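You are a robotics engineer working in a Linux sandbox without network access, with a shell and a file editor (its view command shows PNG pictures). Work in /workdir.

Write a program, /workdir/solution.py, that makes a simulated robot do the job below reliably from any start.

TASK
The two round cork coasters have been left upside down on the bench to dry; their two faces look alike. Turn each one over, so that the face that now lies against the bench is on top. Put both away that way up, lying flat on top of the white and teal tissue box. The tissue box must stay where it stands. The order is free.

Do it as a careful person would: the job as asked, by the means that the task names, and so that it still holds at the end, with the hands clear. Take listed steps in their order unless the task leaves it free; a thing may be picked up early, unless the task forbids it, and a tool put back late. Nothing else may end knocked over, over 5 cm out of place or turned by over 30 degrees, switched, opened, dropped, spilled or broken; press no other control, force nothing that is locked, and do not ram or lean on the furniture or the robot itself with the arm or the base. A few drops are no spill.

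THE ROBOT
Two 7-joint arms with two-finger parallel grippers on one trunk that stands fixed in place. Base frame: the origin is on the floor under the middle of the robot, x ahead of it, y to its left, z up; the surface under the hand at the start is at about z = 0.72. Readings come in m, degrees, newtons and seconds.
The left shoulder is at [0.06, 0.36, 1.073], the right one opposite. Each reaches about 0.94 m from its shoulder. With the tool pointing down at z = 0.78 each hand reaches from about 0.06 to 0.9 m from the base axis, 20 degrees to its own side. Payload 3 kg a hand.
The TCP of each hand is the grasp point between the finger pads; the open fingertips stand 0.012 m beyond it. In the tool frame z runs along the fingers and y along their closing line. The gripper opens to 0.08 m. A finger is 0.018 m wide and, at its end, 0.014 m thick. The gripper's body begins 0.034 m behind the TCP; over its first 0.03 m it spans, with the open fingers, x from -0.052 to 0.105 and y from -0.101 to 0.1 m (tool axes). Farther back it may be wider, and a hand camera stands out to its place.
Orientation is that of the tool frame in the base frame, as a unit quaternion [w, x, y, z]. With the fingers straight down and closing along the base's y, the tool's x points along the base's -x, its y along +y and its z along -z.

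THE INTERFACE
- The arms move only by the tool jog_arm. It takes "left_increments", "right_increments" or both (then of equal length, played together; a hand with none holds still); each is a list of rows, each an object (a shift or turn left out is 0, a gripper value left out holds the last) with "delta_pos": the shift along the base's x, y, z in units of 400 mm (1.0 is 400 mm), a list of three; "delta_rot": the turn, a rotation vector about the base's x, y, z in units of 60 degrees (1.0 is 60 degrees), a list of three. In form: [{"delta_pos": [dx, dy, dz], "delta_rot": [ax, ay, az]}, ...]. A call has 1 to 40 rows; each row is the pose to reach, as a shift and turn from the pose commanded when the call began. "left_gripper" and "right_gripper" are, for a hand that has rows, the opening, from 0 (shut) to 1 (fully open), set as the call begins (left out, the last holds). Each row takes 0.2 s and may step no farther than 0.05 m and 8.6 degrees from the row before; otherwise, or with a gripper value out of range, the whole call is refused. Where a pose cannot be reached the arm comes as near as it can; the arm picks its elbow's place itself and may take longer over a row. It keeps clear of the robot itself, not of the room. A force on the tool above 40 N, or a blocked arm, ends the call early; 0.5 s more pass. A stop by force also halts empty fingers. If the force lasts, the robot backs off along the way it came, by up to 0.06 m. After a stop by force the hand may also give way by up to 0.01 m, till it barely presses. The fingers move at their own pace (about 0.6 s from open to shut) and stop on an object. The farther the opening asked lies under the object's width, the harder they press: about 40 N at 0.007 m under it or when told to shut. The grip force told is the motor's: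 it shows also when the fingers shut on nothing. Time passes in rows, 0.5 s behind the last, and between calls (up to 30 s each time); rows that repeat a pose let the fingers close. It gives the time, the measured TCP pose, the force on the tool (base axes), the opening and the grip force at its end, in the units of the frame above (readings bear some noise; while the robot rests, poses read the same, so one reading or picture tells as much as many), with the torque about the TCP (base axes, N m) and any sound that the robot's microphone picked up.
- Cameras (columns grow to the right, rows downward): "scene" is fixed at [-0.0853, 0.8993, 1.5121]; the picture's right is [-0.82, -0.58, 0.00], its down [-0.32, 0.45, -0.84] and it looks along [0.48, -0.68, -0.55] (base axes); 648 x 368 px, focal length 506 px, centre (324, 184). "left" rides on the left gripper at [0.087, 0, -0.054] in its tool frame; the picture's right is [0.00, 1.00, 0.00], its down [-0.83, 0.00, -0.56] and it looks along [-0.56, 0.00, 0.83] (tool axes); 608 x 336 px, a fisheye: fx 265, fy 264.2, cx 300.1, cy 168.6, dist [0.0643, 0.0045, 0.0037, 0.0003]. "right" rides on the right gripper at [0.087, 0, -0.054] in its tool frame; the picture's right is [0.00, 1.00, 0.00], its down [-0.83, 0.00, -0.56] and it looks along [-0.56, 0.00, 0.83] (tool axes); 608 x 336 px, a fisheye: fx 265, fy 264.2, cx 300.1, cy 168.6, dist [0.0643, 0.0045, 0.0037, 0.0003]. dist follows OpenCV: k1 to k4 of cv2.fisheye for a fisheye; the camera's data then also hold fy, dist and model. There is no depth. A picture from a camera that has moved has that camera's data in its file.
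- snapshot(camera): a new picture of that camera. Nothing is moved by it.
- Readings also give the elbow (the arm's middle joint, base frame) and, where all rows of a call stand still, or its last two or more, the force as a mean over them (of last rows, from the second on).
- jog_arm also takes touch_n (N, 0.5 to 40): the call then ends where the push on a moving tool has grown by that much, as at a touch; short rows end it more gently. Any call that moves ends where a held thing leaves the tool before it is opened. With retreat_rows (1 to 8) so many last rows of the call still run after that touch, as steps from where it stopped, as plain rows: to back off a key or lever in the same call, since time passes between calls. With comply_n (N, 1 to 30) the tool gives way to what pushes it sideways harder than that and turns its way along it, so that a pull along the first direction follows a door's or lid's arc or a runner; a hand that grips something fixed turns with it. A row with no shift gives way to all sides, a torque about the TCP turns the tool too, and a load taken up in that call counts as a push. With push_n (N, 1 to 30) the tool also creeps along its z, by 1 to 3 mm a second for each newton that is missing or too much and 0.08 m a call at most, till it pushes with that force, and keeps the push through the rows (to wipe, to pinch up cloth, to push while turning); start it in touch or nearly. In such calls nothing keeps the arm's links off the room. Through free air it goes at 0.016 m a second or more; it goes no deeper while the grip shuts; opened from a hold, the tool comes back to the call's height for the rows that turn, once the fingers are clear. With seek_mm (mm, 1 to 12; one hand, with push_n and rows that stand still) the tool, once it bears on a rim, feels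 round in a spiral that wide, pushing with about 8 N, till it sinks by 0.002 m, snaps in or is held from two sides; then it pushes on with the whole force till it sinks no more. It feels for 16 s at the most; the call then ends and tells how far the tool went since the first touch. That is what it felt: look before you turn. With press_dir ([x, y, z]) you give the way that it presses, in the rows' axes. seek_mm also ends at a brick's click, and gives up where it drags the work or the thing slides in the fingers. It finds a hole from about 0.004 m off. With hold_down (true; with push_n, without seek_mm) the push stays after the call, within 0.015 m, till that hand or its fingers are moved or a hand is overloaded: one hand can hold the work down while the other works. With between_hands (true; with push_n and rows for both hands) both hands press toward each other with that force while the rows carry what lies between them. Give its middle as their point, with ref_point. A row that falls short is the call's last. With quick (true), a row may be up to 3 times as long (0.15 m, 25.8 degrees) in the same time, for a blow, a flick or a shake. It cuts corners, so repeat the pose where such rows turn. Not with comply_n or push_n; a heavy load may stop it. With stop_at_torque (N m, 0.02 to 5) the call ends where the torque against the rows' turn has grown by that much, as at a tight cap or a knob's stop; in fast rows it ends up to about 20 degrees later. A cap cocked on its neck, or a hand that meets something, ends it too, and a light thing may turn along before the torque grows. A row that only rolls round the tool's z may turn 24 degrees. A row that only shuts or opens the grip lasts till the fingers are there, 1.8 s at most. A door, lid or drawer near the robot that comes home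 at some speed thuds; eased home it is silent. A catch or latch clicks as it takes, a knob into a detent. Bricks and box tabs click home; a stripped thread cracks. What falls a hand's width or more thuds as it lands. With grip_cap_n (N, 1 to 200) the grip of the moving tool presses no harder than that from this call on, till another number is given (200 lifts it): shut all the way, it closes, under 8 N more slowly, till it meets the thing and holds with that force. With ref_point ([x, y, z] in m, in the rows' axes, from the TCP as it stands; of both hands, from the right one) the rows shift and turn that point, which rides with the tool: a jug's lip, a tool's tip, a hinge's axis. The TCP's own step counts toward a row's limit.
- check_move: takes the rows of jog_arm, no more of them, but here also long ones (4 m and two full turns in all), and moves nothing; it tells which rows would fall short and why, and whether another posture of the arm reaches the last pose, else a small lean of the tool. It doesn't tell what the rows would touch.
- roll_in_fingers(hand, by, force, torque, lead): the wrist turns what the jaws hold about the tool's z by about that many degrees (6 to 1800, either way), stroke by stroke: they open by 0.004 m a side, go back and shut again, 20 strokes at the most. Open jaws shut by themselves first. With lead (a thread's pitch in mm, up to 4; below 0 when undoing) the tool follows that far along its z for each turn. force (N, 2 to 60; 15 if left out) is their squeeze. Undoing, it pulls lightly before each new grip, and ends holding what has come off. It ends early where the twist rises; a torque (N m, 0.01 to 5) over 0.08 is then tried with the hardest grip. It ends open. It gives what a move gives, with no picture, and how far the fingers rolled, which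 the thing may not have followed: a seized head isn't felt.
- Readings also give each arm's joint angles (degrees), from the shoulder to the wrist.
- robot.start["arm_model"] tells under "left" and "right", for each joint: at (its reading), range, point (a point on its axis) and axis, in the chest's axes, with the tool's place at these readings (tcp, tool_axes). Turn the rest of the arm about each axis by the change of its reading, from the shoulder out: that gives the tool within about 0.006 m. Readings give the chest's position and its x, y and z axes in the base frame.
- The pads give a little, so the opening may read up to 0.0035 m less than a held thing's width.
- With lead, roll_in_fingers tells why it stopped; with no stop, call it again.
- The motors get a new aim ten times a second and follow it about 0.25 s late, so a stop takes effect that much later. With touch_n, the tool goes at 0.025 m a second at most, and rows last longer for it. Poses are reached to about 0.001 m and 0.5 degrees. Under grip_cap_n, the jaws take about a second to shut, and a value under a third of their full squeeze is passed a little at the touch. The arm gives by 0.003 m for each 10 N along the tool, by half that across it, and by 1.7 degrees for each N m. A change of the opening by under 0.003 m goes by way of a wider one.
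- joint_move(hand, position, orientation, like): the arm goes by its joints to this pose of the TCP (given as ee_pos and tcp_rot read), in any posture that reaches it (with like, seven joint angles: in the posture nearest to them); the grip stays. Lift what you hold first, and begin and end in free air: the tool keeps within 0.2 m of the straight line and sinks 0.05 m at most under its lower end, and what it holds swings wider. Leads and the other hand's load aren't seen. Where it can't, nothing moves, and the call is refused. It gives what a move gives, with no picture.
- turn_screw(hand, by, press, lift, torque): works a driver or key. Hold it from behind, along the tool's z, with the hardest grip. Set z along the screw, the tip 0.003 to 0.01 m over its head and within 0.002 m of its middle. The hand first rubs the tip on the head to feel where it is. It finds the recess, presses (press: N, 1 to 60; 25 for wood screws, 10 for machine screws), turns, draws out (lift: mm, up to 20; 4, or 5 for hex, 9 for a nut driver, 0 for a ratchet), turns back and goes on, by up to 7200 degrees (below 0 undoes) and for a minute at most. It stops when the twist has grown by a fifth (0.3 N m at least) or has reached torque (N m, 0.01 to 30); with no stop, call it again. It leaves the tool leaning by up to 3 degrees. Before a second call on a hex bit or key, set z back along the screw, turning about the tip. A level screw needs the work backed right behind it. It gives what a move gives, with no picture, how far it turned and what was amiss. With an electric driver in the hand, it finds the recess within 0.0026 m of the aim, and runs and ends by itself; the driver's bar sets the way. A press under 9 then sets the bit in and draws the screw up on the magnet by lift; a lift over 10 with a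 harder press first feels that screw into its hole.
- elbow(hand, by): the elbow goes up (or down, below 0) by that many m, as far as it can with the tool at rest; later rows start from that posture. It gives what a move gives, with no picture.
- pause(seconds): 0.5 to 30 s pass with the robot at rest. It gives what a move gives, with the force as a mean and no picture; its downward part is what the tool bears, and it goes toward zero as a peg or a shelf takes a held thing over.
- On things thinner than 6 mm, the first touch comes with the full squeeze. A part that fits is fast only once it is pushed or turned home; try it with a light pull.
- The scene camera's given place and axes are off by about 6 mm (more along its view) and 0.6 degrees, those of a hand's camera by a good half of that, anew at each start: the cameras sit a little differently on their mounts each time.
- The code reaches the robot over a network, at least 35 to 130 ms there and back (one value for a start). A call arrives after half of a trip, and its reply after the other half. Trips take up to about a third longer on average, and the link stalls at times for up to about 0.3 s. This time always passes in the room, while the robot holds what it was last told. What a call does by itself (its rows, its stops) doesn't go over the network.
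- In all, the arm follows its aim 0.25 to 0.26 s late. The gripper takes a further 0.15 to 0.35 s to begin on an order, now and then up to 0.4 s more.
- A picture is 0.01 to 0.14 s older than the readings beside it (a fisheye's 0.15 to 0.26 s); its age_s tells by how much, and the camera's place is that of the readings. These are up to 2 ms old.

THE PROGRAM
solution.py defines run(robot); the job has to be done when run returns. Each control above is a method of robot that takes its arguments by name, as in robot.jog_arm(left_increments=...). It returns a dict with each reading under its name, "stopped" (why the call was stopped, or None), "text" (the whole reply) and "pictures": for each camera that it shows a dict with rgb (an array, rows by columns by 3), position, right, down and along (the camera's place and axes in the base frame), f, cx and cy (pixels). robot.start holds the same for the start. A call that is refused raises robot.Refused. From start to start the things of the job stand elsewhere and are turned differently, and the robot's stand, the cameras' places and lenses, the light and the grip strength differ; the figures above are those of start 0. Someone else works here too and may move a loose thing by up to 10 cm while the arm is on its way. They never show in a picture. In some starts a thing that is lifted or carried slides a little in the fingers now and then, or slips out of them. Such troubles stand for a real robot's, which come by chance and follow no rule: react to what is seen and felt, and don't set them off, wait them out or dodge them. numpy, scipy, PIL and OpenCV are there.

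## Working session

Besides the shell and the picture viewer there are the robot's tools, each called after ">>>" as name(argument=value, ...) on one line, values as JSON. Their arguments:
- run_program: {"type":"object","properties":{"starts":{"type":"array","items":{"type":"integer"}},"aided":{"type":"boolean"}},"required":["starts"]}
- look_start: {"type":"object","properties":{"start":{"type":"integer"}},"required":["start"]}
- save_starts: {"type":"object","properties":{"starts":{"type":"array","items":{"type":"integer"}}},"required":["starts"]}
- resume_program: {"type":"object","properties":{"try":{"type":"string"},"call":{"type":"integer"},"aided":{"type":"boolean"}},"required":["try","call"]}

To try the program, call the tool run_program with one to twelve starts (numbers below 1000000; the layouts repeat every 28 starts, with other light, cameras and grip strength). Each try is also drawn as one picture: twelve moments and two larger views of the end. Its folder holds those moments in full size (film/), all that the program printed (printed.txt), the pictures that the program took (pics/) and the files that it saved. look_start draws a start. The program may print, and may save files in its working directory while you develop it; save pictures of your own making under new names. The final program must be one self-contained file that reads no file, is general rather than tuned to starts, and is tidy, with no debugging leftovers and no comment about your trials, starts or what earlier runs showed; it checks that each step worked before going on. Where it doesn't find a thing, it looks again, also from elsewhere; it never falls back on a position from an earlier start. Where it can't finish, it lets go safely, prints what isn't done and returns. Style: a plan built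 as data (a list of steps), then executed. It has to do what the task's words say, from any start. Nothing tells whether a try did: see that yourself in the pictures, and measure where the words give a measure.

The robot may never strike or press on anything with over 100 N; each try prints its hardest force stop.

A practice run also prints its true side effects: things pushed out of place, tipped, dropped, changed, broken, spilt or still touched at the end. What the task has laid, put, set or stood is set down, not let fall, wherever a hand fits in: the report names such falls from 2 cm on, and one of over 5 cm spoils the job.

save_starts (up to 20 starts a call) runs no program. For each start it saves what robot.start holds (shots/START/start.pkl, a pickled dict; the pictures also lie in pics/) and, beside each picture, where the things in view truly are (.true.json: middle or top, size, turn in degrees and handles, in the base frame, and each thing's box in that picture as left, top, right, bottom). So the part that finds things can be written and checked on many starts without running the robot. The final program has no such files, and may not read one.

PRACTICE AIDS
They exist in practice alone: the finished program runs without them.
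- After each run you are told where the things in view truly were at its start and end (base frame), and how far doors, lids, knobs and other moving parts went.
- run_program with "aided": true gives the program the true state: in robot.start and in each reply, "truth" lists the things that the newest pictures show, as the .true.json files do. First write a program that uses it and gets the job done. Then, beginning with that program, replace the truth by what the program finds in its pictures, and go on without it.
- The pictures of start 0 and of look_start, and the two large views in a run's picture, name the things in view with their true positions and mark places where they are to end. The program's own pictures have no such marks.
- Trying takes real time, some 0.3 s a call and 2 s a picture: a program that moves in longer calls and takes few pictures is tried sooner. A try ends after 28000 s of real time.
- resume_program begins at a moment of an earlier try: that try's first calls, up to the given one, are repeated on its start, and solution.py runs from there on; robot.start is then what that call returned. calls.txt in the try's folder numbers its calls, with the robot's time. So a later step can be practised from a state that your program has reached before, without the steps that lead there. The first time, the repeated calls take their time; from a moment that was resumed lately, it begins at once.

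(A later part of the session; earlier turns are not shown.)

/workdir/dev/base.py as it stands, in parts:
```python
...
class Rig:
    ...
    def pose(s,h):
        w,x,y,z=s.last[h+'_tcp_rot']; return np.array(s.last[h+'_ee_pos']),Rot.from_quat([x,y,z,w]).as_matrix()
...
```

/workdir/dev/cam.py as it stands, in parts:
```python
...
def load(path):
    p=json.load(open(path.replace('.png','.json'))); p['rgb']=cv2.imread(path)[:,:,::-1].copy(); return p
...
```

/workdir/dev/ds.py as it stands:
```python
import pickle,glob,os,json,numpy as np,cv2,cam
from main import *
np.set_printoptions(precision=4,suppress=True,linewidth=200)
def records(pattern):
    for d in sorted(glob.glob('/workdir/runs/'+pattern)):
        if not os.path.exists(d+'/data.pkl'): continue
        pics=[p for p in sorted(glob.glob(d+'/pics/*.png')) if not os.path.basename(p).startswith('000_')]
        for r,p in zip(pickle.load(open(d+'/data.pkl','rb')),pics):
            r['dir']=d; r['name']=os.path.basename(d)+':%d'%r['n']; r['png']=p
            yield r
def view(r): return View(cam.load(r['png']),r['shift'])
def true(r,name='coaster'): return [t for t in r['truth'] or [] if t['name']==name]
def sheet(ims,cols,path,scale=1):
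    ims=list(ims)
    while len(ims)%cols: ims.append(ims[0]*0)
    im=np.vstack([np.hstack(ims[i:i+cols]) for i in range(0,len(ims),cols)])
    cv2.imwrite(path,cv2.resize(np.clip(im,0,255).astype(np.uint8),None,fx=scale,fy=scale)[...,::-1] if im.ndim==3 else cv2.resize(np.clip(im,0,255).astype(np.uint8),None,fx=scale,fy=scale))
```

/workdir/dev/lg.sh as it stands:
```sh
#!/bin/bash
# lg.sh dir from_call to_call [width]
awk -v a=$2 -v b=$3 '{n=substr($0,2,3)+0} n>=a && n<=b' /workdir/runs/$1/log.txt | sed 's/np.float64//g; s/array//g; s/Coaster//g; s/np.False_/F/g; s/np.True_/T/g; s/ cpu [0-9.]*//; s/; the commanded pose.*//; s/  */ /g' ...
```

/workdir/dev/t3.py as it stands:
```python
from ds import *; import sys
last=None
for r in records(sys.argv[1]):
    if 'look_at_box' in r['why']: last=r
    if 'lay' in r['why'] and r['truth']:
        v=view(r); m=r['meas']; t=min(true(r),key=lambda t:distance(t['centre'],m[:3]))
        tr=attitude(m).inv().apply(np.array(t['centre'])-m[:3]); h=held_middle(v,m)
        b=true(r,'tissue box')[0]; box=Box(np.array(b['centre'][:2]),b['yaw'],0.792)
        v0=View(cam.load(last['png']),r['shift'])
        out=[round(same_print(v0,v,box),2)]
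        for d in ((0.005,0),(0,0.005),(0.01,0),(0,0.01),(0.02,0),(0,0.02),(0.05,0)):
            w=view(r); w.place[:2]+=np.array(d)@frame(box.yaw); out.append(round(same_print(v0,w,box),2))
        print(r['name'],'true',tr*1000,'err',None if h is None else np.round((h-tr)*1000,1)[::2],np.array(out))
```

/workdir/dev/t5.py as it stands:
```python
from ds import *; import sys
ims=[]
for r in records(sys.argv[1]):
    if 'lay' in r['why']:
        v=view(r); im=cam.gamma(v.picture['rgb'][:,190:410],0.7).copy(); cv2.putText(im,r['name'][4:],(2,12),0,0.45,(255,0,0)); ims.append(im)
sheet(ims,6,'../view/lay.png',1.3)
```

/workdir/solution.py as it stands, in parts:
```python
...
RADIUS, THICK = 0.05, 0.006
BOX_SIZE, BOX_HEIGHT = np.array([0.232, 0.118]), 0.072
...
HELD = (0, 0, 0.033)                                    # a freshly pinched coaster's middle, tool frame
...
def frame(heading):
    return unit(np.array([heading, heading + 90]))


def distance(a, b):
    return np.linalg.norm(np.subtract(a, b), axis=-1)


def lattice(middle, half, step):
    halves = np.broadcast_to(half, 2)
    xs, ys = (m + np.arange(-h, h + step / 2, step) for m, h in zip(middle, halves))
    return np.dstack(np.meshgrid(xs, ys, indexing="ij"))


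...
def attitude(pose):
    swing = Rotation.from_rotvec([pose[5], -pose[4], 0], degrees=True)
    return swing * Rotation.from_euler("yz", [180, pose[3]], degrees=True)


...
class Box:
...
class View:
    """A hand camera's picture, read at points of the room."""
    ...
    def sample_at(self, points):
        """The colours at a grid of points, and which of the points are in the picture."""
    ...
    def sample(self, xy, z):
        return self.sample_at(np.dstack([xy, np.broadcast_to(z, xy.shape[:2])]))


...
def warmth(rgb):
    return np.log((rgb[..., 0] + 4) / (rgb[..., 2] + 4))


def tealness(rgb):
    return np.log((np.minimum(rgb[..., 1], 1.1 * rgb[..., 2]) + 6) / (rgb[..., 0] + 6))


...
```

```bash
cd /workdir/dev; python t5.py '014*'; python t3.py '014*' | cut -c1-130; ./lg.sh 014_start8 58 80 170 | grep -v 'find_discs\|likeness'
```

```text
014_start12:69 true [-0.6244 -0.5794 33.0384] err [-3.9  3.5] [ 0.63  0.6   0.61  0.61  0.29  0.46 -0.15 -0.1 ]
014_start12:157 true [-0.1004 -0.2892 33.9729] err [-4.6  2.3] [-0.11 -0.17  0.58 -0.16  0.35 -0.1  -0.08 -0.35]
014_start13:63 true [-0.9779  0.2408 34.1685] err [1.5 0.1] [ 0.19 -0.04 -0.04 -0.21 -0.16 -0.36 -0.18 -0.3 ]
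014_start14:77 true [ 0.4722 -0.0643 33.456 ] err [-0.4 -1.8] [ 0.72  0.59  0.59  0.52  0.3   0.37 -0.01  0.21]
014_start14:130 true [ 0.1599 -0.0015 34.1609] err [ 0.1 -4.8] [ 0.31  0.47  0.08  0.48 -0.05  0.34 -0.22  0.25]
014_start19:78 true [-0.1601  0.3261 34.2027] err [-3.2  4.3] [0.67 0.7  0.53 0.56 0.32 0.4  0.14 0.11]
014_start19:132 true [-0.6365 -0.4874 32.3127] err [-3.2  6.2] [0.68 0.64 0.53 0.53 0.3  0.39 0.1  0.14]
014_start25:69 true [ 0.4182 -0.363  33.9251] err [-2.1 -1.4] [ 0.81  0.54  0.55  0.48  0.3   0.4   0.16 -0.1 ]
014_start25:122 true [-0.4973 -0.4069 33.6077] err [-1.8 -1. ] [ 0.52  0.28  0.4   0.08  0.13 -0.24 -0.08 -0.27]
014_start8:63 true [-52.1087  -4.7755  27.6768] err [52.1  5.3] [ 0.84  0.62  0.81  0.4   0.47  0.02  0.06 -0.21]
[ 58 136.0] jog left 22 [0.5536, -0.08, 0.8288] w 0.0054 F [-0.7, 0.0, -0.3] q [38, 39, 14, 114, -121, 60, -120] 
[ 58 136.0] truth [([0.687, 0.041, 0.723], 180), ([0.585, -0.08, 0.817], 160)]
[ 58 136.0] STEP turn_over [(xy=([ 0.4938, -0.0795]), on_box=False, turned=False)]
[ 59 141.0] jog left 22 [0.5539, -0.0796, 0.8289] w 0.0041 F [0.4, 0.3, 0.1] q [20, 44, 33, 116, -128, 69, 31] 
[ 60 143.0] jog left 7 [0.554, -0.0797, 0.8291] w 0.0041 F [0.2, -0.2, 0.1] q [16, 45, 37, 116, -129, 71, 53] 
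[ 60 143.0] truth [([0.687, 0.041, 0.723], 180), ([0.577, -0.133, 0.815], 23)]
[ 60 143.0] STEP lay_on_box [(xy=([ 0.4938, -0.0795]), on_box=False, turned=True), ([0.606 , 0.2757])]
[ 61 148.7] jog left 26 [0.5003, 0.1334, 0.8489] w 0.0041 F [-0.4, 0.9, -0.3] q [10, 37, 39, 126, -85, 94, 68] 
[ 62 151.1] jog left 9 [0.5006, 0.1334, 0.8309] w 0.0044 F [0.3, -0.2, 0.3] q [11, 39, 38, 124, -86, 94, 70] 
[ 63 151.1] same_print 0.84
[ 63 151.1] held_middle (([0. , 0. , 0.033]), 'true', ([-0.0517, -0.0046, 0.0269]))
[ 64 152.1] jog left 2 [0.5006, 0.1334, 0.8309] w 0.0044 F [0.4, -0.9, 0.5] q [11, 39, 38, 124, -86, 94, 70] 
[ 65 153.8] jog left 6 [0.5012, 0.1338, 0.8248] w 0.0047 F [0.6, 0.0, 0.7] q [12, 40, 37, 124, -86, 95, 70] 
[ 66 155.2] jog left 2 [0.5012, 0.1338, 0.8248] w 0.0238 F [-0.1, 0.2, 1.2] q [12, 40, 37, 124, -86, 95, 70] 
[ 67 156.6] jog left 2 [0.5012, 0.1338, 0.8248] w 0.0477 F [0.4, -0.6, 0.0] q [12, 40, 37, 124, -86, 95, 70] 
[ 68 157.9] jog left 2 [0.5013, 0.1338, 0.8248] w 0.0794 F [0.6, 0.4, -0.8] q [12, 40, 37, 124, -86, 95, 70] 
[ 69 160.3] jog left 9 [0.4754, 0.0979, 0.8187] w 0.0794 F [0.7, -0.5, 0.4] q [16, 43, 39, 121, -84, 98, 72] 
[ 69 160.3] truth [([0.69, 0.04, 0.723], 180), ([0.598, 0.084, 0.723], 0)]
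[ 69 160.3] STEP sight [(xy=([0.5156, 0.1529]), on_box=True, turned=True)]
[ 70 166.4] jog left 28 [0.5483, 0.1531, 0.9111] w 0.0794 F [0.1, -0.2, -1.0] q [-33, 34, 59, 115, -22, 68, 38] 
[ 71 166.4] SETBACK Setback('a coaster is not where it should be') [([0.69, 0.04, 0.723], 180), ([0.598, 0.084, 0.723], 0)]
[ 71 166.4] STEP find_box []
[ 72 169.1] jog left 10 [0.6307, 0.2309, 1.0067] w 0.0794 F [-0.2, -0.3, -0.1] q [-33, 37, 56, 91, -21, 90, 28] 
[ 73 169.1] fit_box ('[0.5723 0.2307] sc 1.000 sh 1.00 err [-0.7 -1.3]', (53.3), -127.0)
[ 73 169.1] truth [([0.69, 0.04, 0.723], 180), ([0.598, 0.084, 0.723], 0)]
[ 73 169.1] STEP find_coasters []
[ 74 171.8] jog left JM [0.5798, 0.4598, 1.0402] [-10, 14, 1, 103, -4, 88, -8] 
[ 75 176.2] jog right 16 [0.6203, -0.1007, 0.9847] w 0.0801 F [-0.2, 0.4, 0.6] q [13, 25, 12, 95, 1, 74, 24] 
[ 76 176.2] truth [([0.69, 0.04, 0.723], 180), ([0.598, 0.084, 0.723], 0)]
[ 76 176.2] STEP check_faces []
[ 77 179.4] jog right 12 [0.6233, 0.0798, 0.8386] w 0.0801 F [0.7, -0.5, 0.7] q [27, 59, 14, 61, 0, 78, 36] 
[ 79 183.5] jog right 9 [0.6627, 0.0048, 0.8395] w 0.0801 F [1.0, 0.0, 0.5] q [21, 57, 12, 64, 0, 78, 30] 
[ 80 183.5] truth [([0.69, 0.04, 0.723], 180), ([0.598, 0.084, 0.723], 0)]
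[ 80 183.5] STEP sight [(xy=([0.5977, 0.0844]), on_box=False, turned=T)]
```

View /workdir/view/lay.png

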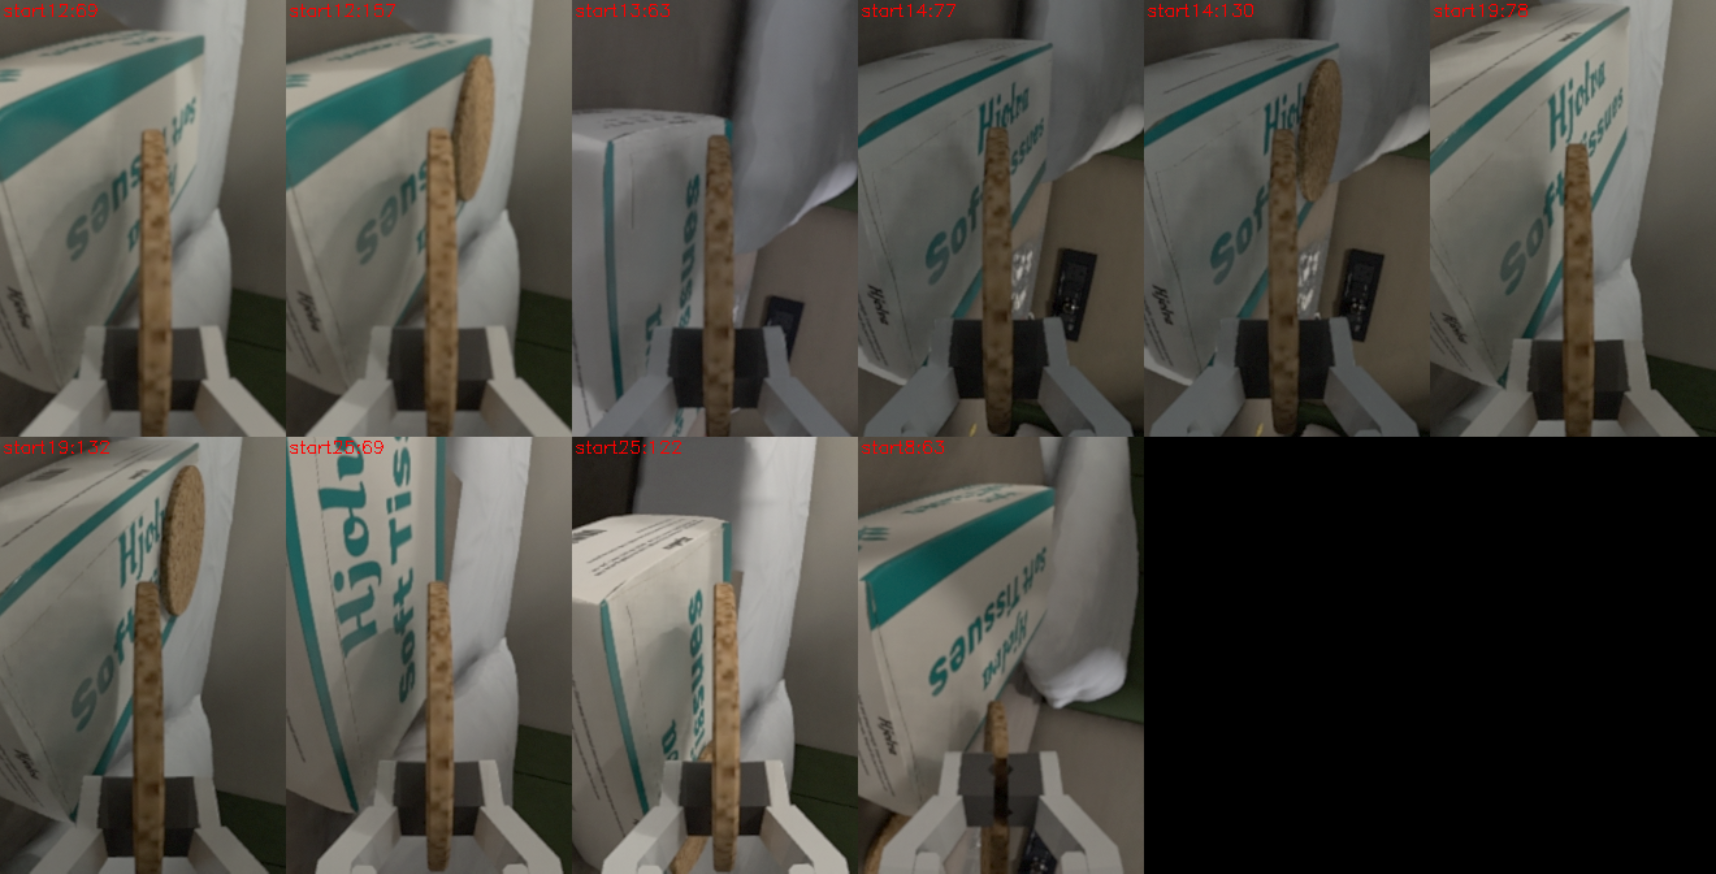

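```bash
cd /workdir; grep -l 'push_n\|drag' runs/00*/solution.py; ls dev; grep -h 'held thing left' runs/01*/log.txt | cut -c1-160; cd dev; cat > t7.py <<'E'
from ds import *; import sys
def same_print(first, second, box):
    xy = box.xy + lattice((0, 0), BOX_SIZE / 2 - 0.004, 0.001) @ frame(box.yaw)
    def letters(view, z):
        rgb, seen = view.sample(xy, z)
        cork = warmth(rgb) > np.median(warmth(rgb)[seen]) + 0.3
        return cv2.GaussianBlur(tealness(rgb), (0, 0), 3), seen & ~cv2.dilate(cork.astype(np.uint8), np.ones((7, 7))).astype(bool)
    a, ua = letters(first, box.top); best=-1
    for dz in np.arange(-0.003,0.0031,0.001):
        b, ub = letters(second, box.top+dz); usable = ua & ub & (distance(xy, second.place[:2]) < 0.2)
        if usable.sum()<1000: continue
        l = [(tone - (tone * usable).sum(0) / np.maximum(usable.sum(0), 1))[usable] for tone in (a,b)]
        best=max(best,np.corrcoef(l)[0,1])
    return best
def held_middle(view, pose):
    turn = attitude(pose)
    camera = turn.inv().apply(view.place - pose[:3]) * [1, 0, 1]
    bearings = np.radians(np.arange(0, 68, 0.2))
    rays = np.stack([-np.sin(bearings), 0 * bearings, np.cos(bearings)], axis=1)
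    points = camera + 0.1 * rays[:, None] + np.linspace(-0.001, 0.001, 5)[:, None] * [0, 1, 0]
    rgb, _ = view.sample_at(pose[:3] + points @ turn.as_matrix().T)
    tone = cv2.blur(warmth(rgb.mean(1, keepdims=True)), (1, 3))[:, 0]
    cork = np.percentile(tone[bearings > np.radians(40)], 70)
    end = bearings[(tone < cork - 0.3) & (bearings < np.radians(46))].max(initial=0)
    x = camera[0] - (RADIUS + (HELD[2] - camera[2]) * np.sin(end)) / np.cos(end)
    return np.array([np.clip(x, -0.055, 0.01), 0, HELD[2]])
last=None
for r in records(sys.argv[1]):
    if 'look_at_box' in r['why']: last=r
    if 'lay' in r['why'] and r['truth'] and true(r,'tissue box'):
        v=view(r); m=r['meas']; t=min(true(r),key=lambda t:distance(t['centre'],m[:3]))
        tr=attitude(m).inv().apply(np.array(t['centre'])-m[:3]); h=held_middle(v,m)
        b=true(r,'tissue box')[0]; box=Box(np.array(b['centre'][:2]),b['yaw'],0.792)
        v0=View(cam.load(last['png']),r['shift'])
        out=[round(same_print(v0,v,box),2)]
        for d in ((0.02,0),(0,0.02),(0.05,0),(-0.05,0),(0,0.05),(0,-0.05),(0.06,0.06)):
            w=view(r); w.place[:2]+=np.array(d)@frame(box.yaw); out.append(round(same_print(v0,w,box),2))
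        print(r['name'],'true',np.round(tr*1000),'err',np.round((h-tr)*1000,1)[::2],np.array(out))
E
python t7.py '01[124]*' 2>/dev/null
```

```text
runs/004_start0/solution.py
runs/005_start9/solution.py
runs/006_start9/solution.py
runs/007_start0/solution.py
runs/008_start0/solution.py
runs/008_start10/solution.py
runs/008_start23/solution.py
runs/008_start8/solution.py
base.py
cam.py
ds.py
e1.py
e2.py
e3.py
e4.py
e5.py
kin.py
last.sh
lg.sh
log.sh
main.py
main_v1.py
mk.sh
t1.py
t2.py
t3.py
t4.py
t5.py
t6.py
tail.py
tex.py
vision.py
[107  288.1]    jog left 22 [0.5057, -0.0801, 0.8292] w 0.0002 F [0.4, -0.2, 0.0] q [-1, 60, 59, 124, -139, 91, 22] !!['stopped in row 22 (left hand): the held 
[107  288.1] SETBACK Setback('the left arm was stopped (stopped in row 22 (left hand): the held thing left the tool; the commanded pose is now the measured one)
[112  274.4]    jog left 22 [0.5536, -0.048, 0.829] w 0.0 F [0.2, 0.0, -0.4] q [24, 38, 26, 120, -127, 66, -34] !!['stopped in row 14 (left hand): the held thin
[112  274.4] SETBACK Setback('the left arm was stopped (stopped in row 14 (left hand): the held thing left the tool; the commanded pose is now the measured one)
[118  290.4]    jog left 22 [0.5053, -0.0406, 0.828] w 0.0002 F [-0.5, -0.2, -0.4] q [20, 37, 33, 127, -126, 72, 10] !!['stopped in row 20 (left hand): the held
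[118  290.4] SETBACK Setback('the left arm was stopped (stopped in row 20 (left hand): the held thing left the tool; the commanded pose is now the measured one)
[ 64  155.1]    jog left 23 [0.4755, -0.2009, 0.7786] w 0.0 F [-1.3, -0.2, -0.1] q [33, 61, 38, 99, -124, 82, 50] !!['stopped in row 23 (left hand): the held th
011_start0:63 true [-1.  0. 34.] err [-1.4 -1.4] [ 0.82  0.33  0.13 -0.11 -0.08  0.05  0.08 -0.02]
011_start0:116 true [ 1. -0. 35.] err [ 8.7 -2. ] [ 0.75  0.42  0.14 -0.14  0.    0.11  0.14 -0.04]
011_start11:60 true [ 0. -0. 34.] err [-1.4 -0.5] [ 0.87  0.4   0.06 -0.08  0.07  0.1   0.22  0.02]
011_start11:140 true [ 1.  0. 32.] err [6.6 0.6] [ 0.87  0.41  0.08 -0.02  0.02  0.15  0.23 -0.03]
012_start21:63 true [ 1.  0. 34.] err [-0.7 -0.5] [ 0.94  0.39  0.19 -0.02  0.13 -0.01  0.05  0.13]
012_start21:124 true [ 1.  0. 33.] err [-0.6 -0.1] [ 0.74  0.22  0.08 -0.3   0.22  0.04  0.17 -0.48]
012_start23:63 true [-29.  -0.  35.] err [ 0.1 -1.9] [ 0.72  0.32  0.09  0.06 -0.1  -0.06  0.38  0.32]
012_start23:116 true [ 0. -0. 33.] err [ 2.6 -0.1] [ 0.67  0.33  0.05  0.14 -0.14 -0.1   0.41  0.3 ]
012_start6:63 true [-0.  0. 33.] err [-2.3  0.2] [0.6  0.32 0.14 0.17 0.07 0.06 0.22 0.23]
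012_start6:116 true [-0. -0. 33.] err [-3.1 -0.1] [0.64 0.32 0.15 0.21 0.03 0.07 0.21 0.23]
012_start8:63 true [-0.  0. 33.] err [ 0.7 -0.4] [ 0.64  0.57  0.06  0.05 -0.14  0.1   0.04 -0.02]
012_start8:151 true [-30.   0.  44.] err [  6. -11.] [ 0.82  0.41  0.08 -0.18  0.03  0.    0.13 -0.04]
014_start12:69 true [-1. -1. 33.] err [-3. -0.] [ 0.76  0.55 -0.09  0.09 -0.07 -0.07  0.12  0.04]
014_start12:157 true [-0. -0. 34.] err [-3.4 -1. ] [ 0.62  0.2  -0.06  0.09 -0.09 -0.04  0.04 -0.01]
014_start13:63 true [-1.  0. 34.] err [ 1.9 -1.2] [ 0.38 -0.22 -0.09 -0.16  0.21  0.07  0.11 -0.28]
014_start14:77 true [ 0. -0. 33.] err [-0.8 -0.5] [0.72 0.42 0.08 0.23 0.06 0.27 0.08 0.22]
014_start14:130 true [ 0. -0. 34.] err [-1.2 -1.2] [ 0.56  0.39 -0.04  0.3  -0.21  0.13  0.09  0.24]
014_start19:78 true [-0.  0. 34.] err [-1.4 -1.2] [0.74 0.43 0.22 0.15 0.08 0.59 0.19 0.27]
014_start19:132 true [-1. -0. 32.] err [-1.3  0.7] [ 0.7   0.43  0.21  0.22 -0.12  0.57  0.2   0.27]
014_start25:69 true [ 0. -0. 34.] err [-2.3 -0.9] [ 0.89  0.43  0.3  -0.03  0.25  0.11  0.1   0.14]
014_start25:122 true [-0. -0. 34.] err [-2.  -0.6] [ 0.55 -0.01  0.08 -0.15  0.17  0.17  0.07  0.37]
014_start8:63 true [-52.  -5.  28.] err [-2.9  5.3] [ 0.88  0.19  0.12 -0.04 -0.06 -0.07  0.07 -0.03]
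```

```bash
cd /workdir; grep -n 'push_n\|drag' runs/004_start0/solution.py runs/008_start0/solution.py dev/e*.py | cut -c1-200; grep -n -A14 'def drag' runs/004_start0/solution.py; tail -30 runs/004_start0/printed.txt | cut -c1-200
```

```text
runs/004_start0/solution.py:41:        s.cmd[h]=None if s.last['stopped'] or 'push_n' in kw else base
runs/004_start0/solution.py:60:    g.go('right',[(None,None)],settle=4,push_n=3)
runs/004_start0/solution.py:62:    g.go('right',[([edge+0.016+0.005,yp,z],None)],speed=0.05,push_n=3,settle=2); g.snap('right'); g.tell()
runs/008_start0/solution.py:41:        s.cmd[h]=None if s.last['stopped'] or 'push_n' in kw else base
dev/e2.py:13:    g.go('right',[(None,None)],settle=4,push_n=3)
dev/e2.py:15:    g.go('right',[([edge+0.016+0.005,yp,z],None)],speed=0.05,push_n=3,settle=2); g.snap('right'); g.tell()
dev/e3.py:10:        g.go('right',[(None,None)],settle=6,push_n=F)
dev/e3.py:12:            if g.go('right',[(g.pose('right')[0]+[-0.03,0,0],None)],speed=sp,push_n=F): return
 right t 15.4 [0.4326, -0.1217, 0.7324] [0.002, 0.002, 1.0, 0.0] F [-0.6, -0.3, -0.3] w 0.0 0.1 [31.1, 28.8, 0.8, 144.1, -4.1, 6.9, 36.1] stop stopped in row 18 (right hand): the force on the tool pas
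      truth [('coaster', [0.587, -0.009, 0.723], -90.0, 180), ('tissue box', [0.518, 0.287, 0.756], -83.0, 0), ('coaster', [0.565, -0.129, 0.723], -92.0, 180)]
 right t 17.4 [0.4332, -0.122, 0.7624] [0.003, 0.003, 1.0, 0.0] F [-0.5, 0.6, 0.2] w 0.0 0.0 [30.4, 23.3, 1.4, 145.9, -3.7, 10.6, 35.7] stop None
      truth [('coaster', [0.587, -0.009, 0.723], -90.0, 180), ('tissue box', [0.518, 0.287, 0.756], -83.0, 0), ('coaster', [0.565, -0.129, 0.723], -92.0, 180)]
 right t 20.0 [0.4487, -0.1197, 0.8193] [-0.215, 0.0, 0.977, -0.002] F [0.3, 1.3, 0.2] w 0.0 0.0 [16.5, 22.0, 11.6, 129.2, 8.8, 51.8, 21.2] stop None
      truth [('coaster', [0.587, -0.009, 0.723], -90.0, 180), ('tissue box', [0.518, 0.287, 0.756], -83.0, 0), ('coaster', [0.565, -0.129, 0.723], -92.0, 180)]
 right t 22.8 [0.5489, -0.3314, 0.9191] [-0.38, 0.001, 0.925, 0.0] F [0.5, 0.2, -0.2] w 0.0 0.0 [1.2, 28.8, 1.5, 101.0, 1.3, 94.9, 2.5] stop None
[ 0.342  -0.      0.9397]
 left t 28.7 [0.3479, -0.0782, 0.8991] [0.406, 0.578, 0.579, 0.407] F [0.7, 0.7, 0.5] w 0.0801 0.0 [36.7, 21.2, 37.4, 137.1, -101.9, 75.9, 60.7] stop None
   !! ['stopped in row 19 (left hand): the force on the tool passed its limit at 40 N (the readings are from after the stop); the commanded pose is now the measured one']
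 left t 33.0 [0.5118, -0.1285, 0.7998] [0.405, 0.579, 0.579, 0.406] F [0.8, 0.5, 0.7] w 0.0801 0.1 [35.4, 46.9, 24.5, 109.8, -119.7, 70.2, 56.8] stop stopped in row 19 (left hand): the force on the to
   !! ['stopped in row 2 (left hand): the force on the tool passed its limit at 40 N (the readings are from after the stop); the commanded pose is now the measured one']
 left t 34.1 [0.5131, -0.1301, 0.7995] [0.405, 0.58, 0.579, 0.406] F [1.6, -0.1, 1.6] w 0.0801 0.2 [35.4, 47.0, 24.5, 109.4, -119.7, 70.0, 56.6] stop stopped in row 2 (left hand): the force on the too
      truth [('coaster', [0.587, -0.009, 0.723], -90.0, 180), ('tissue box', [0.518, 0.287, 0.756], -83.0, 0), ('coaster', [0.565, -0.129, 0.723], -92.0, 180)]
 left t 35.7 [0.5139, -0.1295, 0.7993] [0.404, 0.58, 0.58, 0.405] F [0.1, 0.2, -0.1] w 0.06 0.0 [35.3, 47.0, 24.4, 109.5, -119.7, 69.8, 56.6] stop None
      truth [('coaster', [0.587, -0.009, 0.723], -90.0, 180), ('tissue box', [0.518, 0.287, 0.756], -83.0, 0), ('coaster', [0.565, -0.129, 0.723], -92.0, 180)]
 left t 37.3 [0.5139, -0.1295, 0.7993] [0.404, 0.58, 0.58, 0.405] F [0.4, 0.6, 0.8] w 0.0399 0.1 [35.3, 47.0, 24.4, 109.5, -119.7, 69.8, 56.6] stop None
      truth [('coaster', [0.587, -0.009, 0.723], -90.0, 180), ('tissue box', [0.518, 0.287, 0.756], -83.0, 0), ('coaster', [0.565, -0.129, 0.723], -92.0, 180)]
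 left t 39.1 [0.5139, -0.1295, 0.7993] [0.404, 0.58, 0.58, 0.405] F [-0.5, 0.0, -1.1] w 0.0196 0.1 [35.3, 47.0, 24.4, 109.5, -119.7, 69.8, 56.6] stop None
      truth [('coaster', [0.587, -0.009, 0.723], -90.0, 180), ('tissue box', [0.518, 0.287, 0.756], -83.0, 0), ('coaster', [0.565, -0.129, 0.723], -92.0, 180)]
 left t 40.7 [0.5139, -0.1295, 0.7993] [0.404, 0.58, 0.58, 0.405] F [0.2, -0.1, 0.4] w 0.0 30.2 [35.3, 47.0, 24.4, 109.5, -119.7, 69.8, 56.6] stop None
      truth [('coaster', [0.587, -0.009, 0.723], -90.0, 180), ('tissue box', [0.518, 0.287, 0.756], -83.0, 0), ('coaster', [0.565, -0.129, 0.723], -92.0, 180)]
   !! ['stopped in row 3 (left hand): the force on the tool passed its limit at 40 N (the readings are from after the stop); the commanded pose is now the measured one']
 left t 41.9 [0.5179, -0.1307, 0.7996] [0.404, 0.58, 0.58, 0.404] F [0.2, 1.0, 0.1] w 0.0037 0.0 [35.2, 47.3, 24.3, 108.8, -119.9, 69.4, 56.3] stop stopped in row 3 (left hand): the force on the tool 
      truth [('coaster', [0.587, -0.009, 0.723], -90.0, 180), ('tissue box', [0.518, 0.287, 0.756], -83.0, 0), ('coaster', [0.565, -0.129, 0.723], -92.0, 180)]
 left t 45.7 [0.5174, -0.1311, 0.7997] [0.0, 0.82, -0.003, 0.572] F [0.2, -0.1, -0.5] w 0.0002 0.1 [44.6, 45.1, 13.9, 108.2, -115.4, 63.9, -31.4] stop None
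      truth [('coaster', [0.587, -0.009, 0.723], -90.0, 180), ('tissue box', [0.518, 0.287, 0.756], -83.0, 0), ('coaster', [0.565, -0.129, 0.723], -92.0, 180)]
   !! ['stopped in row 16 (left hand): the force on the tool passed its limit at 40 N (the readings are from after the stop); the commanded pose is now the measured one']
 left t 49.8 [0.5175, -0.1298, 0.7998] [0.407, -0.579, 0.58, -0.404] F [-1.1, 0.1, 0.5] w 0.0002 0.1 [51.6, 44.3, 6.1, 107.9, -112.2, 60.2, -119.6] stop stopped in row 16 (left hand): the force on the
      truth [('coaster', [0.587, -0.009, 0.723], -90.0, 180), ('tissue box', [0.518, 0.287, 0.756], -83.0, 0), ('coaster', [0.565, -0.129, 0.723], -92.0, 180)]
```

```bash
cd /workdir/dev; cat > t8.py <<'E'
from ds import *; import sys
last={}
for r in records(sys.argv[1]):
    b=true(r,'tissue box')
    if b:
        k=(tuple(b[0]['centre']),b[0]['yaw'])
        if last.get(r['dir'],(k,))[0]!=k: print(r['name'],r['why'][:3],last[r['dir']],'->',k)
        last[r['dir']]=(k,r['n'])
E
python t8.py '01[12]*'; python t8.py '014*[459]'; ./lg.sh 014_start25 66 86 170; ./lg.sh 014_start25 118 138 170
```

```text
014_start19:132 ['lay', 'lay_on_box', 'execute'] (((0.549, 0.397, 0.756), 129.0), 124) -> ((0.549, 0.398, 0.756), 129.0)
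014_start25:122 ['lay', 'lay_on_box', 'execute'] (((0.482, 0.178, 0.756), -159.0), 115) -> ((0.481, 0.181, 0.756), -160.0)
[ 66 154.2] jog left 7 [0.4555, -0.1248, 0.8283] w 0.0054 F [-0.1, 0.3, 0.1] q [29, 43, 36, 119, -119, 78, 57] 
[ 66 154.2] truth [([0.587, -0.009, 0.723], 180), ([0.487, -0.125, 0.817], 20)]
[ 66 154.2] STEP lay_on_box [(xy=([ 0.3956, -0.1248]), on_box=False, turned=True), ([0.5373, 0.1976])]
[ 67 162.8] jog left 40 [0.5673, 0.1411, 0.8495] w 0.0054 F [-0.4, 0.1, 0.5] q [20, 60, 24, 71, -48, 120, 71] 
[ 68 165.2] jog left 9 [0.5676, 0.1405, 0.8311] w 0.0054 F [0.9, 0.5, 0.1] q [21, 62, 24, 70, -48, 120, 72] 
[ 69 165.2] same_print 0.8
[ 69 165.2] held_middle (([-0.0002, 0. , 0.0288]), 'true', ([ 0.0007, -0.0002, 0.0331]))
[ 70 166.5] jog left 3 [0.5679, 0.1408, 0.83] w 0.0054 F [-0.4, 0.5, 0.4] q [21, 62, 24, 70, -48, 120, 72] 
[ 71 168.3] jog left 6 [0.5677, 0.1407, 0.8239] w 0.0054 F [-0.2, 0.0, -1.0] q [20, 64, 25, 69, -50, 120, 72] 
[ 72 169.7] jog left 2 [0.5677, 0.1407, 0.8239] w 0.0244 F [0.1, 0.5, 1.1] q [20, 64, 25, 69, -50, 120, 72] 
[ 73 171.0] jog left 2 [0.5677, 0.1407, 0.8239] w 0.0481 F [-0.7, 0.2, 0.1] q [20, 64, 25, 69, -50, 120, 72] 
[ 74 172.8] jog left 2 [0.5678, 0.1407, 0.8239] w 0.08 F [-0.9, -0.2, 0.4] q [20, 64, 25, 69, -50, 120, 72] 
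[ 75 175.2] jog left 9 [0.5833, 0.0998, 0.8165] w 0.08 F [-0.6, 0.8, -0.1] q [28, 74, 22, 49, -51, 126, 66] 
[ 75 175.2] truth [([0.587, -0.009, 0.723], 180), ([0.558, 0.165, 0.795], 0)]
[ 75 175.2] STEP sight [(xy=([0.5606, 0.16 ]), on_box=True, turned=True)]
[ 76 180.6] jog left 24 [0.5938, 0.1597, 0.9112] w 0.08 F [0.7, 0.4, -0.5] q [-27, 38, 52, 105, -22, 72, 35] 
[ 77 180.6] find_discs ['[0.5599 0.1646] sc 0.996 sh 0.99 err [ 1.9 -0.4]']
[ 77 180.6] truth [([0.587, -0.009, 0.723], 180), ([0.558, 0.165, 0.795], 0)]
[ 77 180.6] STEP slide [(xy=([0.5599, 0.1646]), on_box=True, turned=True), ([0.5373, 0.1976]), 0.003]
[ 77 180.6] PUSH left 0.6 [0.5599 0.1646] -> [0.5373 0.1976] [-55.6635 0. 0. ]
[ 78 185.6] jog left 21 [0.5954, 0.1127, 0.8365] w 0.048 F [-0.3, 1.1, 0.2] q [-26, 43, 52, 115, -49, 46, 0] 
[ 79 185.6] confirm [0.5599 0.1648] sc 0.998 sh 0.68 err [ 1.9 -0.2] vs [0.5599 0.1646]
[ 80 188.7] jog left 12 [0.5951, 0.1132, 0.8067] w 0.048 F [-0.5, -0.1, -0.3] q [-24, 47, 50, 114, -52, 45, 2] 
[ 81 188.7] confirm [0.5599 0.1649] sc 0.999 sh 0.61 err [ 1.9 -0.1] vs [0.5599 0.1646]
[ 82 191.7] jog left 12 [0.5671, 0.1545, 0.8063] w 0.048 F [0.6, 0.0, -0.1] q [-30, 42, 51, 123, -53, 40, 1] 
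[ 83 193.3] jog left 5 [0.5699, 0.1494, 0.8197] w 0.048 F [-0.2, -0.3, 0.1] q [-31, 41, 52, 123, -51, 42, 0] 
[ 84 198.1] jog left 21 [0.5708, 0.1979, 0.9119] w 0.0799 F [-1.4, 0.1, 0.1] q [-34, 32, 55, 113, -21, 68, 31] 
[ 85 198.1] find_discs ['[0.5395 0.1977] sc 0.997 sh 0.89 err [ 1.5 -0.3]']
[ 85 198.1] truth [([0.587, -0.009, 0.723], 180), ([0.538, 0.198, 0.795], 0)]
[ 85 198.1] STEP sight [(xy=([ 0.5867, -0.0095]), on_box=False, turned=F)]
[ 86 200.2] jog left 7 [0.5705, 0.1981, 0.9401] w 0.0799 F [-0.7, 0.2, 0.0] q [-36, 29, 57, 112, -18, 71, 30] 
[118 286.1] jog left 22 [0.4549, -0.0701, 0.8282] w 0.0053 F [0.2, -0.5, -0.2] q [23, 38, 37, 128, -121, 78, 38] 
[119 288.1] jog left 7 [0.4557, -0.0698, 0.8288] w 0.0053 F [-0.3, -0.6, -1.0] q [21, 39, 39, 128, -122, 79, 60] 
[119 288.1] truth [([0.487, -0.07, 0.817], 20), ([0.538, 0.198, 0.795], 0)]
[119 288.1] STEP lay_on_box [(xy=([ 0.3952, -0.0704]), on_box=False, turned=True), ([0.4326, 0.1579])]
[120 296.7] jog left 40 [0.4471, 0.0964, 0.8493] w 0.0053 F [-0.6, -0.6, 0.6] q [18, 53, 34, 90, -39, 118, 88] 
[121 299.1] jog left 9 [0.4467, 0.0954, 0.8308] w 0.0053 F [0.0, -0.3, 0.1] q [19, 55, 33, 89, -40, 117, 88] 
[122 299.1] same_print 0.39
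[122 299.1] held_middle (([-0.0001, 0. , 0.0293]), 'true', ([ 0.0001, -0. , 0.0336]))
[123 300.4] jog left 3 [0.4468, 0.0955, 0.8292] w 0.0053 F [0.1, -0.6, 0.5] q [19, 55, 33, 89, -40, 117, 88] 
[124 302.2] jog left 6 [0.447, 0.0954, 0.8233] w 0.0053 F [-0.2, -0.8, -1.5] q [19, 56, 32, 89, -40, 117, 88] 
[125 303.4] jog left 2 [0.447, 0.0954, 0.8233] w 0.0246 F [0.2, 0.6, -0.4] q [19, 56, 32, 89, -40, 117, 88] 
[126 304.7] jog left 2 [0.447, 0.0954, 0.8233] w 0.0484 F [-0.2, -0.6, -0.4] q [19, 56, 32, 89, -40, 117, 88] 
[127 306.3] jog left 2 [0.447, 0.0954, 0.8233] w 0.0802 F [0.0, -0.2, 0.3] q [19, 56, 32, 89, -40, 117, 88] 
[128 308.7] jog left 9 [0.4632, 0.0537, 0.8177] w 0.0802 F [-0.3, 0.2, -0.5] q [25, 63, 32, 75, -41, 122, 86] 
[128 308.7] truth [([0.438, 0.119, 0.795], 0), ([0.537, 0.2, 0.795], 0)]
[128 308.7] STEP sight [(xy=([0.44 , 0.1148]), on_box=True, turned=True)]
[129 314.1] jog left 24 [0.4727, 0.115, 0.9113] w 0.0802 F [0.0, -0.1, 0.1] q [-36, 26, 65, 127, -15, 61, 40] 
[130 314.1] find_discs ['[0.4398 0.1186] sc 0.998 sh 0.97 err [ 1.8 -0.4]', '[0.5403 0.2009] sc 0.994 sh 0.63 err [3.3 0.9]']
[130 314.1] truth [([0.438, 0.119, 0.795], 0), ([0.537, 0.2, 0.795], 0)]
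[130 314.1] STEP slide [(xy=([0.4398, 0.1186]), on_box=True, turned=True), ([0.4326, 0.1579]), 0.003]
[130 314.1] PUSH left 0.6 [0.4398 0.1186] -> [0.4326 0.1579] [-79.6285 0. 0. ]
[131 319.6] jog left 24 [0.4511, 0.0571, 0.836] w 0.048 F [-0.7, 0.4, -0.2] q [-28, 36, 62, 134, -54, 40, -5] 
[132 319.6] confirm [0.4394 0.1189] sc 0.997 sh 0.67 err [ 1.4 -0.1] vs [0.4398 0.1186]
[133 322.7] jog left 12 [0.4515, 0.057, 0.8064] w 0.048 F [0.2, -0.5, 0.7] q [-24, 39, 56, 133, -59, 38, -2] 
[134 322.7] confirm [0.44 0.1186] sc 1.000 sh 0.69 err [ 2. -0.4] vs [0.4398 0.1186]
[135 326.0] jog left 13 [0.4421, 0.1058, 0.807] w 0.048 F [-0.6, 0.2, 0.5] q [-31, 35, 57, 140, -59, 34, -5] 
[136 327.6] jog left 5 [0.4436, 0.1012, 0.819] w 0.048 F [-0.6, 1.5, -0.4] q [-32, 34, 60, 140, -56, 35, -6] 
[137 333.0] jog left 24 [0.4657, 0.1581, 0.9121] w 0.0801 F [-0.8, -0.4, 0.2] q [-46, 22, 70, 132, -14, 60, 35] 
[138 333.0] find_discs ['[0.4338 0.1574] sc 0.995 sh 0.92 err [1.8 0.4]', '[0.5402 0.1999] sc 0.990 sh 0.83 err [ 3.2 -0.1]']
[138 333.0] truth [([0.432, 0.157, 0.795], 0), ([0.537, 0.2, 0.795], 0)]
[138 333.0] STEP find_box []
```

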